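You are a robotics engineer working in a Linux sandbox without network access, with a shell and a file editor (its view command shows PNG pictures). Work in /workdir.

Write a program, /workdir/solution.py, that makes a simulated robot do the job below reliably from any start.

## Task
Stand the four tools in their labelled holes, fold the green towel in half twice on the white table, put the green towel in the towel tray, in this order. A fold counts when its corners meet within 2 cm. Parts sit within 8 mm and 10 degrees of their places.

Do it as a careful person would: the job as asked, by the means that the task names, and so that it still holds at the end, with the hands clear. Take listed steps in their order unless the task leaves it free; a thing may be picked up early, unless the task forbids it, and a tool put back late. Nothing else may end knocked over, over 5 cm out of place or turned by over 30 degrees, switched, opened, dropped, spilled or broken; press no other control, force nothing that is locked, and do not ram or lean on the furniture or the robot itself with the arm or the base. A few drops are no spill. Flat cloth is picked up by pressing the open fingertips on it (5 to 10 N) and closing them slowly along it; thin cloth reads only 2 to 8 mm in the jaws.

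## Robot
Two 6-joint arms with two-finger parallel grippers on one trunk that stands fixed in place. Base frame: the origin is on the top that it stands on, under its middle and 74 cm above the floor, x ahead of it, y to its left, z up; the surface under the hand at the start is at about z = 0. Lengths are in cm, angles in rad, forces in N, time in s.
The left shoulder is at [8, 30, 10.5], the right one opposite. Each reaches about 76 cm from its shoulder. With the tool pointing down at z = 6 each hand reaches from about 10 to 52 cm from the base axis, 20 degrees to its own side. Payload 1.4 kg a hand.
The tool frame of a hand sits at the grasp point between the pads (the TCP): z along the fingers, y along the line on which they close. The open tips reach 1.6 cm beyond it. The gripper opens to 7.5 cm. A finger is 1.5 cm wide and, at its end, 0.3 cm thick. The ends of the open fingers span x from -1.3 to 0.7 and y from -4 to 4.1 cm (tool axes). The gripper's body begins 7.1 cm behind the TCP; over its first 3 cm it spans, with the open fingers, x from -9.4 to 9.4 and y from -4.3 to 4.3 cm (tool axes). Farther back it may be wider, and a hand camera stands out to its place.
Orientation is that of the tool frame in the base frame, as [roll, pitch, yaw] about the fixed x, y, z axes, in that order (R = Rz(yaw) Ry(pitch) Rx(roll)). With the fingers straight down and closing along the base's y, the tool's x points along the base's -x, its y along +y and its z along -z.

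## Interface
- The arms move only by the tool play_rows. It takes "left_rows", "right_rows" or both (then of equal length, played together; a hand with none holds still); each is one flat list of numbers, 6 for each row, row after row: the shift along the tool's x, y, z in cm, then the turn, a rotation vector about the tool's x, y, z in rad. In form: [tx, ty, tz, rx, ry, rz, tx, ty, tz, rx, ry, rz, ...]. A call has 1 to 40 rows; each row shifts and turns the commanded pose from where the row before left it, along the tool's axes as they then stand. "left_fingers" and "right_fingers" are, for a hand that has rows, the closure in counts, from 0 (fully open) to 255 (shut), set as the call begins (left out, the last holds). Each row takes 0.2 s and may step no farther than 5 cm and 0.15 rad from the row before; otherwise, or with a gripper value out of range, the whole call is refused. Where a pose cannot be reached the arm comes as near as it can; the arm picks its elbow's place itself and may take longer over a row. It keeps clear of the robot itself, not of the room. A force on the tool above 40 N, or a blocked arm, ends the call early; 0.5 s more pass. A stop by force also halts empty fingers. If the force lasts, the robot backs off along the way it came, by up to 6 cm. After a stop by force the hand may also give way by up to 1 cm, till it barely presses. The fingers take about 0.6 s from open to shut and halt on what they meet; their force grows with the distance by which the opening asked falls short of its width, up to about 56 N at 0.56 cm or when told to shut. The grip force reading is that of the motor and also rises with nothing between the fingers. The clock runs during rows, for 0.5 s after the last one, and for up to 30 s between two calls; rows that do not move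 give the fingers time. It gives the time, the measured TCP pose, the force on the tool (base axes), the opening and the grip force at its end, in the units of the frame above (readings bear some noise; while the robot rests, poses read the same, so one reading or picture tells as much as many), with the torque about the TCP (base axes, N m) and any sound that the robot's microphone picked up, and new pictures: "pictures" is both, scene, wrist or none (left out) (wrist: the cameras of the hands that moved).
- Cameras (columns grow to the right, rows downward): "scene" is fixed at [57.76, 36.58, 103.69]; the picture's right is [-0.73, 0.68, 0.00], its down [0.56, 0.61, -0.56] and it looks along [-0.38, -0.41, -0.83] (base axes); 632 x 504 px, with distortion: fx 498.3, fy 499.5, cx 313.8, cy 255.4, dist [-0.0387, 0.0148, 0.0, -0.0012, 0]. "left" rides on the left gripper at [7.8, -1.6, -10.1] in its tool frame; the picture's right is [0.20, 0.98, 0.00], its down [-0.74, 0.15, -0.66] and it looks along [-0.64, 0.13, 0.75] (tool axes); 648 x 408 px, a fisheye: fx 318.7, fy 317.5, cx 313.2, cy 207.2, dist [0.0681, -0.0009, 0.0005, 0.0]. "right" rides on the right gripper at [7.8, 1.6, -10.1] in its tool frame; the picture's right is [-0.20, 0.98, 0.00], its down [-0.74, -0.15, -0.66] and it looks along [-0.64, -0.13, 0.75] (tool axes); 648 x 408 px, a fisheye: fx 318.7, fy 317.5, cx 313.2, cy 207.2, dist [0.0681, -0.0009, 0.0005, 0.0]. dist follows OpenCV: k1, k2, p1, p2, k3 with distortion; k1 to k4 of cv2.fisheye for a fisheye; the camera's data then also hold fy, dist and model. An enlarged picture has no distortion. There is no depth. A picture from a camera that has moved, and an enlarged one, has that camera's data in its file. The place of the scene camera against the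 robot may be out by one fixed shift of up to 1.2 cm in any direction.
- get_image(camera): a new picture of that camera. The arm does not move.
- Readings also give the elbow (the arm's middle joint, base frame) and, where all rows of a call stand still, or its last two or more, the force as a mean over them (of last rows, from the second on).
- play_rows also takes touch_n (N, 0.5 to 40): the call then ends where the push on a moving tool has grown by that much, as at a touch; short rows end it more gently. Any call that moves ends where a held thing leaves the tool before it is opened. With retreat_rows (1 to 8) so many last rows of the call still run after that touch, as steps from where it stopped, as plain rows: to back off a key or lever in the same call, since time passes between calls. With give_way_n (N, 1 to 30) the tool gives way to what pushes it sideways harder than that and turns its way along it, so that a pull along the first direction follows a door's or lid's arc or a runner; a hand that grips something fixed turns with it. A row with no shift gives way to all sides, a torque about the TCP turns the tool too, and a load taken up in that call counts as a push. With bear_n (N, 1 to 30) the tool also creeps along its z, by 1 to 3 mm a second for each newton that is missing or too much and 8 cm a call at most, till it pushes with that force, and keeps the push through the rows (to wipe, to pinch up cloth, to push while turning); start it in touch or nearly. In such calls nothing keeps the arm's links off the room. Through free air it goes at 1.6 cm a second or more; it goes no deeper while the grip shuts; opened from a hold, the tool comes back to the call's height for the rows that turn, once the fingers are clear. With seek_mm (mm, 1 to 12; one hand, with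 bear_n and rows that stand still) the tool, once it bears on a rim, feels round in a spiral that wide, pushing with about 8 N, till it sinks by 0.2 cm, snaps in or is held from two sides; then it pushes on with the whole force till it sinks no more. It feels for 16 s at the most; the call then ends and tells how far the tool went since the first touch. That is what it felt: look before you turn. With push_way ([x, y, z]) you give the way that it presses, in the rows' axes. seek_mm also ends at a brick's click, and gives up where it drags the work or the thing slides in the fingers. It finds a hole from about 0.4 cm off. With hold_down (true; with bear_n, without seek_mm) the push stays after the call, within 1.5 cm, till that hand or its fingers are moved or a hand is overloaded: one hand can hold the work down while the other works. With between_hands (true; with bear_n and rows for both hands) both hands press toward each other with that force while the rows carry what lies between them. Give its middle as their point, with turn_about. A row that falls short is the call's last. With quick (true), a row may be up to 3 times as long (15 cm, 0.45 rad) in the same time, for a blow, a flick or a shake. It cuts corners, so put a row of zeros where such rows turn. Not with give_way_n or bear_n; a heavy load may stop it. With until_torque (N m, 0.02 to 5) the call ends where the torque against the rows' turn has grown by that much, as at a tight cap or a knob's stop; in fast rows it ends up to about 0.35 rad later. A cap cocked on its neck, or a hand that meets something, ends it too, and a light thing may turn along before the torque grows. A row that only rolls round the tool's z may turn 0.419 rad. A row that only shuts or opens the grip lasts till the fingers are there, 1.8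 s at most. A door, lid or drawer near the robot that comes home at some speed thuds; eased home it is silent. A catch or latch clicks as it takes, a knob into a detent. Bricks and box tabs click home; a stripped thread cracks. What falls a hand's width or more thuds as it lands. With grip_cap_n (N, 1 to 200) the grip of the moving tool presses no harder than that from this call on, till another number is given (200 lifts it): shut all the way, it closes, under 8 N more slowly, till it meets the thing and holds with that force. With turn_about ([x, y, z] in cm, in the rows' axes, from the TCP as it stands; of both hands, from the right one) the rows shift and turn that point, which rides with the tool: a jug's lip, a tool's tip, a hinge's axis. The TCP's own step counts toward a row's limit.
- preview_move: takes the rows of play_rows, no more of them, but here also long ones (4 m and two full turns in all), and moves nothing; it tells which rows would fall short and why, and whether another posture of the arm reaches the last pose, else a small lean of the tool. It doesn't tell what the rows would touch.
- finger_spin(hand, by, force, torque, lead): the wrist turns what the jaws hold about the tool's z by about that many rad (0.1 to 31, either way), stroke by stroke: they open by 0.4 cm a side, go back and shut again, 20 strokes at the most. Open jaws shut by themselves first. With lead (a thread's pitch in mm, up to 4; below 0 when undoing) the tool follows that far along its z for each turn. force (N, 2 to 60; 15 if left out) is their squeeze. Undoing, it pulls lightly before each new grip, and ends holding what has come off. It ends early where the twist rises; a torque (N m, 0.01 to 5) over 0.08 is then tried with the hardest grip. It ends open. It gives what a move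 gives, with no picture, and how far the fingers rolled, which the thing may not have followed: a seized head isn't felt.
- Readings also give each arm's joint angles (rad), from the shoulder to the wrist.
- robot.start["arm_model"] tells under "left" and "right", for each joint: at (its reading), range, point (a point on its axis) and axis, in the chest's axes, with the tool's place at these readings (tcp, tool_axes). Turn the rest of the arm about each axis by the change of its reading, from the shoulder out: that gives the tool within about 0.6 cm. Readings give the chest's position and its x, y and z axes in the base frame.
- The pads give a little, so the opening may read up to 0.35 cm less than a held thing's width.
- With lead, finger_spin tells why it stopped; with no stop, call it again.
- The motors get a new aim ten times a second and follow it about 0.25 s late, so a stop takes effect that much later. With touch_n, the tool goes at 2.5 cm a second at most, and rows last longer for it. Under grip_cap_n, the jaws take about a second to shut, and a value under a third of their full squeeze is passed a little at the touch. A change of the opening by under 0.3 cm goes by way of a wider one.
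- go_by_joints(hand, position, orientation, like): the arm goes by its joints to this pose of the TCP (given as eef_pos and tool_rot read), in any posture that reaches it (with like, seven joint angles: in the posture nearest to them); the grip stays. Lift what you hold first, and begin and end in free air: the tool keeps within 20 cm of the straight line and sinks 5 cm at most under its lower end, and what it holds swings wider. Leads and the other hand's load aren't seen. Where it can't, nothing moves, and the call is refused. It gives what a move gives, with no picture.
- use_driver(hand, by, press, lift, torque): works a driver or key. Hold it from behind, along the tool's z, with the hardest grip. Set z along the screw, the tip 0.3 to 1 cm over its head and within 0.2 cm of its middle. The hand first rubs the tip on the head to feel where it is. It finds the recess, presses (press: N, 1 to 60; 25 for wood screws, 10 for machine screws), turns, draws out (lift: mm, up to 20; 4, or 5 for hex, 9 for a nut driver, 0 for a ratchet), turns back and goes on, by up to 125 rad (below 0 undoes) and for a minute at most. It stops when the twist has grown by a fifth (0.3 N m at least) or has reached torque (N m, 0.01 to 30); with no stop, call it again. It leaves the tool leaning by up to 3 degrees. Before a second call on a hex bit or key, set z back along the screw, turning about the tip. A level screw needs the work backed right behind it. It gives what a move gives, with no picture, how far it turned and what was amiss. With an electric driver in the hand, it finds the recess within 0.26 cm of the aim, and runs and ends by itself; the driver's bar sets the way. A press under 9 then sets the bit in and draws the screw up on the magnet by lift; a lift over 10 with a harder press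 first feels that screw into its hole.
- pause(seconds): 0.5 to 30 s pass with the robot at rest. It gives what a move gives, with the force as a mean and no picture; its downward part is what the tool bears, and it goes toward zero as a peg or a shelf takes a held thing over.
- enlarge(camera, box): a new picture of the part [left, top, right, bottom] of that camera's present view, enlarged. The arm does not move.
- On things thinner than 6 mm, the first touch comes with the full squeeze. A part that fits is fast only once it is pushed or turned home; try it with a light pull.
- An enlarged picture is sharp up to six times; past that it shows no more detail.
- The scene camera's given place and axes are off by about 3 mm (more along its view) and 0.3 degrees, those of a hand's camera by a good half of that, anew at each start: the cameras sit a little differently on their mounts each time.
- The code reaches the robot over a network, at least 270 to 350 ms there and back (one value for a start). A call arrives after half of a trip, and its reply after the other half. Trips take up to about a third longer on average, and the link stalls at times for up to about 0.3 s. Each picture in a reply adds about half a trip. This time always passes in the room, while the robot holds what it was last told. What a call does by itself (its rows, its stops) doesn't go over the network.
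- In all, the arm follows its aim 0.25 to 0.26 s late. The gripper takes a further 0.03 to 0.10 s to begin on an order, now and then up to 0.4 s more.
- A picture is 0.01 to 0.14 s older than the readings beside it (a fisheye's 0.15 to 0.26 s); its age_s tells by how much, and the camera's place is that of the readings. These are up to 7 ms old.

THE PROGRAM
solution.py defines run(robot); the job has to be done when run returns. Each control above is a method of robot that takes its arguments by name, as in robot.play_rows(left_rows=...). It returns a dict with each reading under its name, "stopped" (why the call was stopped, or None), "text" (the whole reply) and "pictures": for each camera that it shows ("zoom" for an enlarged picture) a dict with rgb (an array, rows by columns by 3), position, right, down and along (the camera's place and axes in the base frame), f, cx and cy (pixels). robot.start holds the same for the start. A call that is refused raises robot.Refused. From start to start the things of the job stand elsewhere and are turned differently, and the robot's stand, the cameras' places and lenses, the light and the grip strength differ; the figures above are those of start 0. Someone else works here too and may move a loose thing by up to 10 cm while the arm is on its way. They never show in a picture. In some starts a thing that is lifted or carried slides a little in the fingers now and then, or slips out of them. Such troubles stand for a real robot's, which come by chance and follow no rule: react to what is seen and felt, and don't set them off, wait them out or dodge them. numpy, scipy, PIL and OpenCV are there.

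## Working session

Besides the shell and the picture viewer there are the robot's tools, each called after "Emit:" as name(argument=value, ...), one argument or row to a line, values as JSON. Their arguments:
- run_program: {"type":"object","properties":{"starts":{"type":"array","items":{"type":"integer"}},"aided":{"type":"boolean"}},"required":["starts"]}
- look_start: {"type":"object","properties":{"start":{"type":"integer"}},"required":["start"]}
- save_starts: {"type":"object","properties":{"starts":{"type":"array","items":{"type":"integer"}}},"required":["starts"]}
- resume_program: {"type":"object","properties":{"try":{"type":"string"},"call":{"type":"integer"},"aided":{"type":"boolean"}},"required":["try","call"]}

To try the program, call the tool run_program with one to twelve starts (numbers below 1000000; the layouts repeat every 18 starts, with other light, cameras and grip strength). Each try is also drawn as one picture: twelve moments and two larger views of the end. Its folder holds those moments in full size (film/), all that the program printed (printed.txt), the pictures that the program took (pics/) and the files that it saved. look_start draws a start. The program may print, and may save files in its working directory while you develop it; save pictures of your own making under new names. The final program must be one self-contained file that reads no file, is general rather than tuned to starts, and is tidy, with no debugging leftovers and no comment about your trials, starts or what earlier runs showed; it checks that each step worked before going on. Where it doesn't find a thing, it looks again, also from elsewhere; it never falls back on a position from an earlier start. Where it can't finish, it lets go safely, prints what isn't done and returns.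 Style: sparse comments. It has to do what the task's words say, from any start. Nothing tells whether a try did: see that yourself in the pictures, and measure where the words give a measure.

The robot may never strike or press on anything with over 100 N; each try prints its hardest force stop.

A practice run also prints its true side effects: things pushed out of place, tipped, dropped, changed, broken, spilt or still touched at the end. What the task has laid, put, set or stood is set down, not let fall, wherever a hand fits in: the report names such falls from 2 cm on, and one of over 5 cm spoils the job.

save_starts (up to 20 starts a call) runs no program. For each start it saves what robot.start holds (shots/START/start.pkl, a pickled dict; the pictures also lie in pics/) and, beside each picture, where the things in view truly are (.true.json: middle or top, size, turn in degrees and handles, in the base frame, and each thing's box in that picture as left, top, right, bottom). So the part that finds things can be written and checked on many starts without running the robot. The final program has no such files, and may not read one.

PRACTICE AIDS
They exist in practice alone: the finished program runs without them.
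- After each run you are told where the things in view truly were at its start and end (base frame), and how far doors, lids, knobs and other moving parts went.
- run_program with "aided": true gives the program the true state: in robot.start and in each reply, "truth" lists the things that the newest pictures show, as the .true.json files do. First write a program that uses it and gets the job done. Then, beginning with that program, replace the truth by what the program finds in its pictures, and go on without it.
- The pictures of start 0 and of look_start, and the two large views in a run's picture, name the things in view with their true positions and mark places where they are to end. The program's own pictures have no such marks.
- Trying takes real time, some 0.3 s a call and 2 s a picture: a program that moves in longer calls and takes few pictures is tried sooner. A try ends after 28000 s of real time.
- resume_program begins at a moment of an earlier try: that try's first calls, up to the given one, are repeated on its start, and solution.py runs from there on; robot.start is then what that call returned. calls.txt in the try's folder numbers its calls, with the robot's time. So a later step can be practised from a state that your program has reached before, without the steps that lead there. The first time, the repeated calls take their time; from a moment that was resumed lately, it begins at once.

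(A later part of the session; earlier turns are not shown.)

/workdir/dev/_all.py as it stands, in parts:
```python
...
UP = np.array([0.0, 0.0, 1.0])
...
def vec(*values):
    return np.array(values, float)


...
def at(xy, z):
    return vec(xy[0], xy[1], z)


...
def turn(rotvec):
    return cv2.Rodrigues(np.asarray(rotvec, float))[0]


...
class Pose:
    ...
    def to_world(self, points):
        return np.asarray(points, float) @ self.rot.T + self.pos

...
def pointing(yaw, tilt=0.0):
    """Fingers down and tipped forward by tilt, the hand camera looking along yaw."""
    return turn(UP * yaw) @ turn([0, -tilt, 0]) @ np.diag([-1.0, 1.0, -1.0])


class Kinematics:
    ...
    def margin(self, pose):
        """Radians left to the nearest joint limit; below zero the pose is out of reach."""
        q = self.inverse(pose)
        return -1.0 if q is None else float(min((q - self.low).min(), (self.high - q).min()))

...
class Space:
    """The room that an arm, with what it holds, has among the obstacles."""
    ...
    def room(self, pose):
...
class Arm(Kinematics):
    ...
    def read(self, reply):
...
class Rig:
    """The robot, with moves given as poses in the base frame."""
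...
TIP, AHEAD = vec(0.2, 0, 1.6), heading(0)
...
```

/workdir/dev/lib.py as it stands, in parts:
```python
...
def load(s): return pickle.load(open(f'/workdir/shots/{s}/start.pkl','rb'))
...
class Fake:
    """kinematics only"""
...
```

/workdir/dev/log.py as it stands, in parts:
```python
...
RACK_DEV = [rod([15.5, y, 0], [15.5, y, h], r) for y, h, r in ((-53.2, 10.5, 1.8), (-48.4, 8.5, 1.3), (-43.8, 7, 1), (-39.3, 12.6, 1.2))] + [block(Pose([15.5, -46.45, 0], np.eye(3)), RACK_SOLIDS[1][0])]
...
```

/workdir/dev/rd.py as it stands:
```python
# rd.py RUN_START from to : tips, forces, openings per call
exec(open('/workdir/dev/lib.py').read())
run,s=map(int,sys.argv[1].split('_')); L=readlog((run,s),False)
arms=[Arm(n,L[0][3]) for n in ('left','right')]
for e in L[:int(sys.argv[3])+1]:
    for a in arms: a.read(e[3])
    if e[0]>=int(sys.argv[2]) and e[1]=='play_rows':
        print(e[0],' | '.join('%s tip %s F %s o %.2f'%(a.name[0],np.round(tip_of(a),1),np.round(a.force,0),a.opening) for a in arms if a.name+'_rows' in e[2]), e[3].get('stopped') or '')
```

View /workdir/v/m.png

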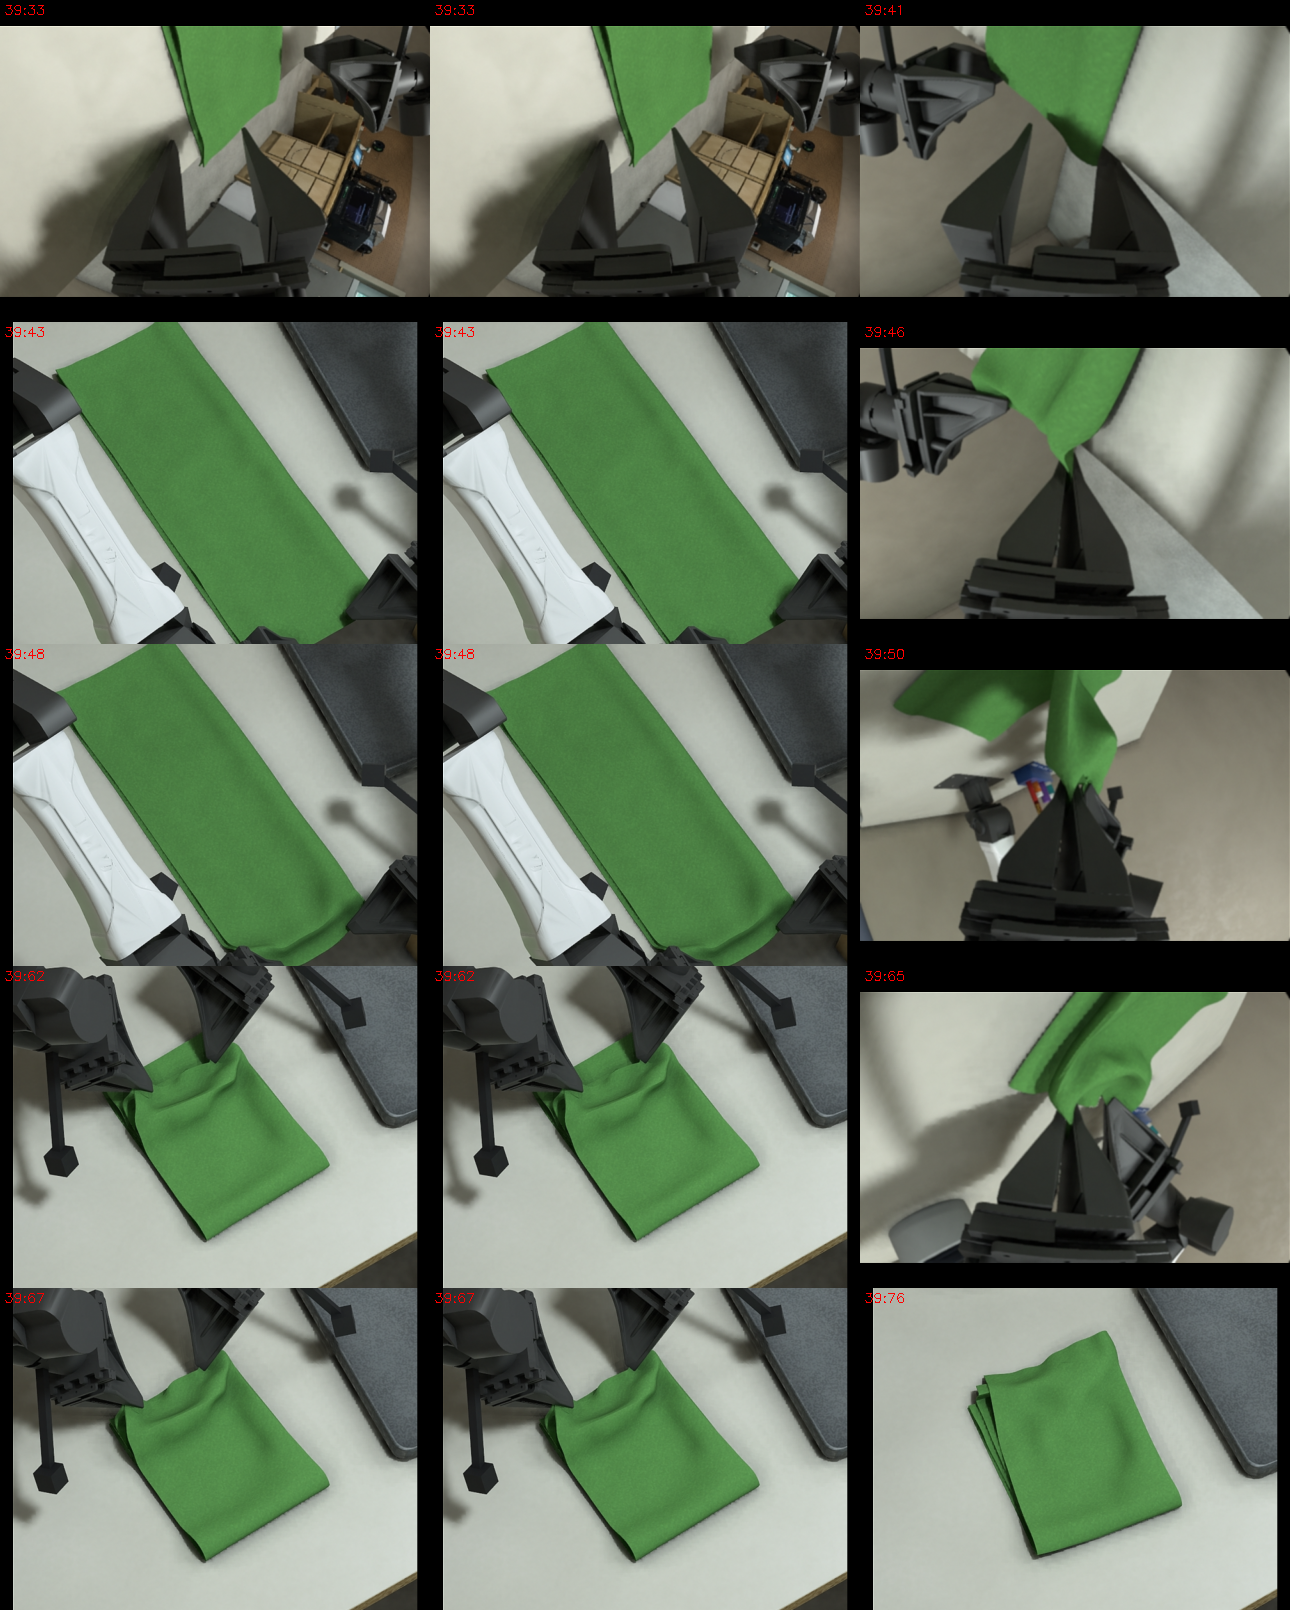

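```bash
cd /workdir && cat > /tmp/scan.py <<'E'
exec(open('/workdir/dev/dry.py').read().split('for s in map')[0])
d=load(3); F=Fake(d); rig=Rig(F); L,R=rig.arms
def pose(arm,p,roll,bend,tilt,yaw=0):
    side=np.sign(arm.base[1]); rot=turn(UP*yaw)@turn([0,-roll,0])@turn(side*(bend-np.pi/2)*AHEAD)@pointing(0,tilt)
    return Pose(vec(*p)-rot@TIP,rot)
def best(arm,p,roll,bend,yaw=0):
    for t in sorted(np.linspace(-.9,.9,37),key=abs):
        q=pose(arm,p,roll,bend,t,yaw)
        if arm.margin(q)>0.1: return '%5.2f/%-4.0f'%(t,Space(arm,RACK_DEV,0.3).room(q))
    return '   --     '
def row(name,pl,pr,roll,bends,yaw=0):
    print('%-22s r%.1f'%(name,roll),' | '.join('b%.1f '%b+best(L,pl,roll,b,yaw)+best(R,pr,roll,b,yaw) for b in bends))
for yl,yr in ((-1.5,-10.5),(0,-34.5)):
  print(yl,yr)
  for x,z,roll,bs in ((51.2,0,0,(.5,.7,.9)),(53,4,0,(.5,.7,.9)),(51,16,1.0,(.3,.5,.7)),(54,26,1.3,(.3,.5,.7)),(54,16,1.5,(.3,.5,.7)),(40,16,1.6,(0,.3,.7)),(31,12,2.2,(-.5,0,.3)),(22,12,1.8,(-.3,0,.4)),(22,12,1.3,(0,.4,.7)),(22,1.2,2.6,(-.7,-.9,-1.1)),(22,1.2,2.9,(-.6,-.8,-1)),(26,1.2,2.9,(-.6,-.8,-1)),(44,1.2,.3,(.6,.8,1.)),(48,1.2,.3,(.6,.8,1.))):
    row('x%.0f z%.0f'%(x,z),(x,yl,z),(x,yr,z),roll,bs)
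for c in ((26.6,19.6),(27.1,22.9),(33.7,18.7),(33,21.9)):
  for yaw in (-0.15,0.25):
    for dx,z,roll,bs in ((-9,20,1.2,(.4,.7,1.)),(9,1.5,0.2,(.7,.9,1.1))):
        fr=Pose(at(c,0),turn(UP*yaw)); row('%s %.2f %d'%(c,yaw,dx),fr.to_world([dx,4.5,z]),fr.to_world([dx,-4.5,z]),roll,bs,yaw)
E
python3 /tmp/scan.py
```

```text
-1.5 -10.5
x51 z0                 r0.0 b0.5  0.00/0    0.00/0    | b0.7  0.00/2    0.00/2    | b0.9  0.10/3    0.00/3   
x53 z4                 r0.0 b0.5  0.05/4    0.05/4    | b0.7  0.10/6    0.10/5    | b0.9  0.20/7    0.10/6   
x51 z16                r1.0 b0.3  0.00/10   0.00/6    | b0.5  0.00/11   0.00/6    | b0.7  0.00/12   0.00/6   
x54 z26                r1.3 b0.3  0.00/17   0.00/6    | b0.5  0.00/18   0.00/6    | b0.7  0.00/18   0.00/6   
x54 z16                r1.5 b0.3  0.00/6    0.00/6    | b0.5  0.00/6    0.00/6    | b0.7  0.00/6    0.00/6   
x40 z16                r1.6 b0.0  0.00/6   -0.15/6    | b0.3  0.00/6    0.00/6    | b0.7  0.00/5    0.00/5   
x31 z12                r2.2 b-0.5  0.00/6   -0.50/7    | b0.0  0.00/2   -0.10/3    | b0.3 -0.15/2   -0.40/4   
x22 z12                r1.8 b-0.3  0.00/2   -0.25/6    | b0.0  0.00/2   -0.10/3    | b0.4 -0.20/3   -0.30/0   
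x22 z12                r1.3 b0.0  0.00/2   -0.15/4    | b0.4  0.00/4   -0.10/0    | b0.7  0.00/4   -0.05/3   
x22 z1                 r2.6 b-0.7  0.00/1   -0.40/4    | b-0.9 -0.10/3   -0.50/5    | b-1.1 -0.20/5   -0.55/5   
x22 z1                 r2.9 b-0.6  0.00/2      --      | b-0.8  0.00/3      --      | b-1.0 -0.10/5   -0.45/4   
x26 z1                 r2.9 b-0.6 -0.05/2      --      | b-0.8 -0.15/4      --      | b-1.0 -0.25/5   -0.60/3   
x44 z1                 r0.3 b0.6  0.00/2    0.00/2    | b0.8  0.00/3    0.00/3    | b1.0  0.00/4    0.00/4   
x48 z1                 r0.3 b0.6  0.00/2    0.00/2    | b0.8  0.00/3    0.00/3    | b1.0  0.00/4    0.00/4   
0 -34.5
x51 z0                 r0.0 b0.5  0.00/0    0.30/-0   | b0.7  0.00/2    0.25/1    | b0.9  0.10/3    0.20/2   
x53 z4                 r0.0 b0.5  0.05/4    0.40/1    | b0.7  0.10/6    0.35/2    | b0.9  0.20/7    0.30/2   
x51 z16                r1.0 b0.3  0.00/10     --      | b0.5  0.00/11   0.10/3    | b0.7  0.00/12   0.00/4   
x54 z26                r1.3 b0.3  0.00/17     --      | b0.5  0.00/18     --      | b0.7  0.00/18   0.00/5   
x54 z16                r1.5 b0.3  0.00/6      --      | b0.5  0.00/6   -0.10/3    | b0.7  0.00/6    0.00/5   
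x40 z16                r1.6 b0.0  0.00/6      --      | b0.3  0.00/6      --      | b0.7  0.00/5   -0.15/6   
x31 z12                r2.2 b-0.5 -0.05/7      --      | b0.0  0.00/2      --      | b0.3 -0.15/2      --     
x22 z12                r1.8 b-0.3  0.00/2      --      | b0.0  0.00/2      --      | b0.4 -0.20/3      --     
x22 z12                r1.3 b0.0  0.00/2      --      | b0.4  0.00/4      --      | b0.7  0.00/4      --     
x22 z1                 r2.6 b-0.7  0.00/1      --      | b-0.9 -0.15/4      --      | b-1.1 -0.25/5      --     
x22 z1                 r2.9 b-0.6  0.00/2   -0.75/-1   | b-0.8 -0.05/4   -0.80/-2   | b-1.0 -0.15/5   -0.85/-4  
x26 z1                 r2.9 b-0.6 -0.10/3      --      | b-0.8 -0.20/4      --      | b-1.0 -0.30/4      --     
x44 z1                 r0.3 b0.6  0.00/2    0.00/1    | b0.8  0.00/3    0.00/3    | b1.0  0.00/4    0.00/4   
x48 z1                 r0.3 b0.6  0.00/2    0.05/1    | b0.8  0.00/3    0.00/2    | b1.0  0.00/4    0.00/4   
(26.6, 19.6) -0.15 -9  r1.2 b0.4    --      0.00/2    | b0.7    --      0.00/-1   | b1.0    --      0.00/-3  
(26.6, 19.6) -0.15 9   r0.2 b0.7  0.00/3    0.00/3    | b0.9  0.00/4    0.00/4    | b1.1  0.00/5    0.00/5   
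(26.6, 19.6) 0.25 -9   r1.2 b0.4    --      0.00/8    | b0.7    --      0.00/5    | b1.0 -0.35/9    0.00/2   
(26.6, 19.6) 0.25 9    r0.2 b0.7  0.00/3    0.00/3    | b0.9  0.00/4    0.00/4    | b1.1  0.00/5    0.05/5   
(27.1, 22.9) -0.15 -9  r1.2 b0.4    --      0.00/3    | b0.7    --      0.00/-1   | b1.0    --      0.00/-3  
(27.1, 22.9) -0.15 9   r0.2 b0.7  0.00/3    0.00/3    | b0.9  0.00/4    0.00/4    | b1.1  0.00/5    0.00/5   
(27.1, 22.9) 0.25 -9   r1.2 b0.4    --      0.00/8    | b0.7    --      0.00/6    | b1.0 -0.45/0    0.00/2   
(27.1, 22.9) 0.25 9    r0.2 b0.7  0.00/3    0.00/3    | b0.9  0.00/4    0.05/4    | b1.1  0.00/5    0.15/5   
(33.7, 18.7) -0.15 -9  r1.2 b0.4    --      0.00/9    | b0.7    --      0.00/5    | b1.0  0.00/1    0.00/2   
(33.7, 18.7) -0.15 9   r0.2 b0.7  0.00/3    0.00/3    | b0.9  0.00/4    0.00/4    | b1.1  0.00/5    0.00/5   
(33.7, 18.7) 0.25 -9   r1.2 b0.4  0.00/-1   0.00/8    | b0.7  0.00/-1   0.00/8    | b1.0  0.00/2    0.00/8   
(33.7, 18.7) 0.25 9    r0.2 b0.7  0.00/3    0.05/3    | b0.9  0.00/4    0.10/4    | b1.1  0.00/5    0.20/5   
(33, 21.9) -0.15 -9    r1.2 b0.4    --      0.00/7    | b0.7    --      0.00/4    | b1.0    --      0.00/2   
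(33, 21.9) -0.15 9     r0.2 b0.7  0.00/3    0.00/3    | b0.9  0.00/4    0.00/4    | b1.1  0.00/5    0.00/5   
(33, 21.9) 0.25 -9     r1.2 b0.4    --      0.00/8    | b0.7  0.00/-4   0.00/8    | b1.0  0.00/-3   0.00/7   
(33, 21.9) 0.25 9      r0.2 b0.7  0.00/3    0.10/3    | b0.9  0.00/4    0.20/4    | b1.1  0.00/5    0.30/5   
```

```bash
cd /workdir && python3 - <<'E'
exec(open('/tmp/scan.py').read().split('for yl,yr')[0])
for x in (24,28,33):
    for roll in (0,.4,.8,1.2): print('R x',x,'roll',roll,' '.join('b%.1f '%b+best(R,(x,-34.5,12),roll,b) for b in (.7,.9,1.1,1.3,1.5)))
for c in ((26.6,19.6),(27.1,22.9)):
  for yaw in (-0.15,0.25):
    for dx,z in ((-6,18),(0,10)):
      for roll in (0,.5):
        fr=Pose(at(c,0),turn(UP*yaw)); print('L',c,yaw,dx,roll,' '.join('b%.1f '%b+best(L,fr.to_world([dx,4.5,z]),roll,b,yaw) for b in (.7,.9,1.1,1.3,1.5)))
E
```

```text
R x 24 roll 0 b0.7  0.70/-2   b0.9  0.40/4    b1.1  0.20/6    b1.3  0.05/6    b1.5  0.00/6   
R x 24 roll 0.4 b0.7    --      b0.9    --      b1.1  0.00/5    b1.3  0.00/5    b1.5  0.00/3   
R x 24 roll 0.8 b0.7    --      b0.9    --      b1.1  0.00/2    b1.3  0.00/-1   b1.5  0.00/-4  
R x 24 roll 1.2 b0.7    --      b0.9 -0.45/2    b1.1 -0.10/1    b1.3  0.00/-4   b1.5  0.00/-7  
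R x 28 roll 0 b0.7  0.45/2    b0.9  0.25/5    b1.1  0.10/6    b1.3  0.00/6    b1.5  0.00/6   
R x 28 roll 0.4 b0.7  0.45/-1   b0.9  0.00/3    b1.1  0.00/4    b1.3  0.00/5    b1.5  0.00/6   
R x 28 roll 0.8 b0.7    --      b0.9  0.00/-1   b1.1  0.00/-1   b1.3  0.00/1    b1.5  0.00/0   
R x 28 roll 1.2 b0.7    --      b0.9  0.00/-2   b1.1  0.00/-2   b1.3  0.00/1    b1.5  0.00/-1  
R x 33 roll 0 b0.7  0.35/5    b0.9  0.20/5    b1.1  0.10/6    b1.3  0.05/6    b1.5  0.00/6   
R x 33 roll 0.4 b0.7  0.15/3    b0.9  0.00/5    b1.1  0.00/6    b1.3  0.00/6    b1.5  0.00/6   
R x 33 roll 0.8 b0.7  0.00/3    b0.9  0.00/1    b1.1  0.00/1    b1.3  0.00/2    b1.5  0.00/3   
R x 33 roll 1.2 b0.7 -0.05/3    b0.9  0.00/2    b1.1  0.00/0    b1.3  0.00/1    b1.5  0.00/3   
L (26.6, 19.6) -0.15 -6 0 b0.7    --      b0.9  0.75/-3   b1.1  0.45/3    b1.3  0.35/5    b1.5  0.30/7   
L (26.6, 19.6) -0.15 -6 0.5 b0.7    --      b0.9    --      b1.1  0.05/2    b1.3  0.00/4    b1.5  0.00/6   
L (26.6, 19.6) -0.15 0 0 b0.7  0.05/6    b0.9  0.00/7    b1.1  0.00/8    b1.3  0.00/9    b1.5  0.00/10  
L (26.6, 19.6) -0.15 0 0.5 b0.7  0.00/5    b0.9  0.00/4    b1.1  0.00/3    b1.3  0.00/3    b1.5  0.00/5   
L (26.6, 19.6) 0.25 -6 0 b0.7    --      b0.9  0.25/6    b1.1  0.20/7    b1.3  0.25/8    b1.5  0.55/10  
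L (26.6, 19.6) 0.25 -6 0.5 b0.7    --      b0.9  0.00/2    b1.1  0.00/2    b1.3  0.00/5    b1.5  0.00/10  
L (26.6, 19.6) 0.25 0 0 b0.7  0.00/2    b0.9  0.00/5    b1.1  0.00/8    b1.3  0.00/11   b1.5  0.00/14  
L (26.6, 19.6) 0.25 0 0.5 b0.7  0.00/-3   b0.9  0.00/-1   b1.1  0.00/3    b1.3  0.00/5    b1.5  0.00/8   
L (27.1, 22.9) -0.15 -6 0 b0.7    --      b0.9    --      b1.1  0.70/-0   b1.3  0.45/4    b1.5  0.35/5   
L (27.1, 22.9) -0.15 -6 0.5 b0.7    --      b0.9    --      b1.1    --      b1.3  0.00/4    b1.5  0.00/4   
L (27.1, 22.9) -0.15 0 0 b0.7  0.15/7    b0.9  0.05/8    b1.1  0.00/8    b1.3  0.00/9    b1.5  0.00/9   
L (27.1, 22.9) -0.15 0 0.5 b0.7  0.00/8    b0.9  0.00/6    b1.1  0.00/5    b1.3  0.00/4    b1.5  0.00/3   
L (27.1, 22.9) 0.25 -6 0 b0.7    --      b0.9  0.55/1    b1.1  0.35/6    b1.3  0.30/7    b1.5  0.40/7   
L (27.1, 22.9) 0.25 -6 0.5 b0.7    --      b0.9    --      b1.1  0.00/3    b1.3  0.00/3    b1.5  0.00/6   
L (27.1, 22.9) 0.25 0 0 b0.7  0.00/2    b0.9  0.00/4    b1.1  0.00/6    b1.3  0.00/9    b1.5  0.00/11  
L (27.1, 22.9) 0.25 0 0.5 b0.7  0.00/-3   b0.9  0.00/-2   b1.1  0.00/0    b1.3  0.00/3    b1.5  0.00/6   
```

```bash
cd /workdir && cp -r src dev/src_065 && cat dev/e29.py dev/e26.py && sed -n 1,84p dev/log.py | cut -c1-220 && cat src/55_tray.py
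```

```text
VERBOSE = 2
def resume_job(robot):
    rig = dev_setup(robot); job = TowelJob(rig); job.hands.fixtures = RACK_DEV; job.look_for_tray(rig.scene)
    return job
def pic(rig, arm, what, half=9):
    t = tip_of(arm)
    rig.zoom(box_corners(at(t, t[2] / 2), [half, half, t[2] / 2 + 2])); rig.hand_view(arm)
    note(what, t, arm.opening, arm.force, Cs())
def leaning(point, yaw, lean, jaws):
    """lower fingertip at point; positive lean tips the fingers to the left of yaw"""
    rot = turn(lean * heading(yaw)) @ pointing(yaw)
    return Pose(point - rot @ vec(0, -np.sign(lean) * (jaws / 2 + 0.3) * (jaws > 0), 1.6), rot)
def side_pose(point, psi, tau, plate, jaws):
    rot = turn(tau * np.cross(heading(psi), UP)) @ pointing(psi + plate * np.pi / 2)
    return Pose(point - rot @ vec(0, -np.sign(rot[2, 1]) * (jaws / 2 + 0.3) * (jaws > 0), 1.6), rot)
def drag(job, arm, p, yaw, shift, jaws=7.4):
    H, rig = job.hands, job.rig
    pin = Pinch(p, yaw, jaws, p); H.yaws[arm] = pin.yaw; H.leans[arm] = 0
    rig.travel(Space(arm, H.around(arm)), reaching(arm, p + 5 * UP, yaw), jaws=jaws, rest=1)
    eased = H.press({arm: pin}, {arm: 0.0})
    rig.go(arm, arm.pose.moved(shift), step=0.6, bear_n=5)
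    H.ease_off(eased); H.carry({arm: [tip_of(arm) + 5 * UP]}); note('dragged', Cs())
def next_variant():
    import fcntl
    with open('/workdir/dev/queue.txt', 'r+') as f:
        fcntl.flock(f, fcntl.LOCK_EX); lines = f.read().strip().split('\n'); f.seek(0); f.truncate(); f.write('\n'.join(lines[1:]))
    P.update(eval('dict(%s)' % lines[0])); print('VARIANT', P)
def run(robot):
    next_variant()
    job = resume_job(robot); job.stage = P.get('stage', 2)
    while job.stage < P.get('until', 5):
        if not job.steps[job.stage](job.survey()): break
        job.stage += 1
    if job.stage < 5: job.survey()
MAX_HUNTS = 3; MAX_REAL = 1300; VERBOSE = True
VARIANTS = {k: dict(side2=10.8, jaws3=3.2) for k in range(0, 18, 2)}
import pickle as _pk, time as _tm, os as _os, traceback as _tb
np.set_printoptions(precision=2, suppress=True, linewidth=200)
TRUTH = {}
class Logged:
    def __init__(self, robot):
        self._r = robot; self.start = robot.start; self.Refused = robot.Refused; self.n = 0
        self.f = open('log.pkl', 'wb'); self._put('start', {}, robot.start); self.clock = 0
    def _put(self, name, kw, r):
        for t in r.get('truth') or []: TRUTH[t['name']] = t
        self.clock = r.get('clock', getattr(self, 'clock', 0))
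        rr = dict(r)
        rr['pictures'] = {c: {**p, 'rgb': cv2.imencode('.png', p['rgb'], [cv2.IMWRITE_PNG_COMPRESSION, 1])[1]} for c, p in (r.get('pictures') or {}).items()}
        _pk.dump((self.n, name, kw, rr), self.f); self.f.flush()
    def __getattr__(self, name):
        def f(**kw):
            self.n += 1
            r = getattr(self._r, name)(**kw)
            self._put(name, kw, r)
            short = [l for l in r['text'].split('\n') if 'out of reach' in l or 'sound' in l or 'left the' in l]
            if (r['stopped'] and 'touch_n' not in kw) or short: print('   !', self.n, r['stopped'], short)
            return r
        return f
def note(*a):
    print('[%d %.0fs]' % (ROBOT.n, ROBOT.clock), *[round(float(x), 3) if isinstance(x, (float, np.floating)) else x for x in a])
def towel_truth():
    t = TRUTH.get('green towel')
    return (t['own_corners'], t['lies_open'], t['top_z']) if t else None
def truth_of(tool):
    for k, t in TRUTH.items():
        if tool.name in k: return t['centre'], t['tilt'], t['foot_top_z'][0]
def dev_setup(robot):
    if 'scene' not in robot.start['pictures']: robot.start['pictures'] = robot.get_image(camera='scene')['pictures']
    rig = Rig(robot)
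    if robot.start['clock'] < 1: rig.move({a: [a.eased(a.pose.raised(h)) for h in (3, 6)] for a in rig.arms})
    for a in rig.arms:
        if a.opening > 1.5: rig.stand_aside(a, [a.base + [x, y, 0] for x in (-3, 3) for y in (-9, -6, 6, 9)])
    rig.calibrate_scene()
    return rig
RACK_DEV = [rod([15.5, y, 0], [15.5, y, h], r) for y, h, r in ((-53.2, 10.5, 1.8), (-48.4, 8.5, 1.3), (-43.8, 7, 1), (-39.3, 12.6, 1.2))] + [block(Pose([15.5, -46.45, 0], np.eye(3)), RACK_SOLIDS[1][0])]

def show(s):
    cs = s.corners(); note(round(s.area), [(np.round(c.pos[:2], 1).tolist(), round(np.degrees(c.angle))) for c in cs], towel_truth()); return cs
def dev_hands(rig):
    H = Hands(rig); H.obstacles = RACK_DEV
    for a in rig.arms: H.yaws[a] = a.joints[0] - a.joints[5]
    return H
VERBOSE = False
def cdiff():
    if not towel_truth(): return ['']
    c = np.array(towel_truth()[0]); return c[1] - c[0], c[2] - c[3], c[3] - c[0], 'max %.1f %.1f' % (cdist(c[:, :2], c[:, :2]).max(), cdist(c, c).max())
COLLECT = False; EXACT = [False]; STOP_AT = None; MAX_HUNTS = 99
class Stop(BaseException): pass
def dev_pics(rig, arms, what):
    if COLLECT and EXACT[0]:
        for a in arms: rig.hand_view(a)
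        note('pics', what, [tip_of(a) for a in arms], towel_truth())
        if what == 'shut': EXACT[0] = False
def dev_hover(H, pinches, way, d):
    EXACT[0] = True
    if not COLLECT: return
    for a, p in pinches.items():
        for s in (-1, 1):
            try:
                H.rig.travel(Space(a, H.around(a), 4.5), reaching(a, p.point + s * d * way + 3.5 * UP, p.yaw), jaws=p.jaws, rest=1); H.rig.hand_view(a); note('pics hover', a.name, s)
            except Failed as e: print('hover', e)
def dev_stage(job):
    note('==', job.steps[job.stage].__name__, job.tries)
    if job.stage == STOP_AT or job.tries[0] > MAX_HUNTS or _tm.time() - T0 > MAX_REAL: raise Stop()
def tail(extra=''):
    print(' ' * 1700); print(extra, towel_truth(), cdiff()[-1] if towel_truth() else '')
P = {}
def spread4():
    if not towel_truth(): return ['']
    c = np.array(towel_truth()[0]); return 'rel', (c - c.mean(0)).round(1).tolist(), 'max %.1f %.1f' % (cdist(c[:, :2], c[:, :2]).max(), cdist(c, c).max())
_note = note
def note(*a):
    import io, contextlib
    b = io.StringIO()
    with contextlib.redirect_stdout(b): _note(*a)
    import re
    print(re.sub(r'(\d\.\d{3})\d+', r'\1', b.getvalue().replace('np.float64', '').replace('array', '').rstrip()))
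def C(): return np.array(towel_truth()[0])
def Cs(): return C().round(1).tolist() if towel_truth() else ''
T0 = _tm.time(); MAX_REAL = 2400
# Tray frame: on the table under its middle, x along its length.
TRAY_HALF, TRAY_HEIGHT, TRAY_FLOOR = vec(13.0, 10.7), 2.5, 0.4
TRAY = box_corners([0, 0, TRAY_HEIGHT / 2], at(TRAY_HALF, TRAY_HEIGHT / 2))
QUADRANTS = np.array([[1, 1, 0], [-1, 1, 0], [-1, -1, 0], [1, -1, 0]])


def tray_contrast(view, shade, middles, yaw, gap):
    """How much darker it is inside the tray's outline than outside, for each place of its middle."""
    corners = (QUADRANTS * at(TRAY_HALF, 0)) @ turn(UP * yaw).T
    sides = []
    for a, b in zip(corners, np.roll(corners, 1, 0)):
        edge, outward = middles[:, None] + np.linspace(a, b, 14)[2:-2], unit(a + b)
        edge[..., 2] = TRAY_HEIGHT * ((view.pos - edge) @ outward < 0)
        steps = sample(shade, view.project(edge + gap * outward)) - sample(shade, view.project(edge - gap * outward))
        sides.append(np.nan_to_num(np.tanh(steps / 0.8) * view.shows(view.project(edge), 8)).mean(1))
    return np.mean(sides, 0)


def find_tray(view):
    shade = np.log(cv2.GaussianBlur(view.rgb.mean(2).astype(np.float32), (0, 0), 0.7) + 6)
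    shade[view.blind | grown(colour_mask(view, "green"), 2)] = np.nan
    middles, yaws = Map(TABLE_LOW + 9, TABLE_HIGH - 6, 1.2).points(), np.arange(0, np.pi, 0.08)
    for gap in (1.0, 0.5, 0.3):
        scores = np.array([tray_contrast(view, shade, middles, yaw, gap) for yaw in yaws])
        turned, placed = np.unravel_index(np.argmax(scores), scores.shape)
        middle, yaw = middles[placed], yaws[turned]
        middles, yaws = Map(middle - gap, middle + gap, gap / 5).points(), yaw + gap * np.linspace(-0.08, 0.08, 9)
    return Pose(middle, turn(UP * wrap(yaw, np.pi))) if scores.max() > 0.38 else None
```

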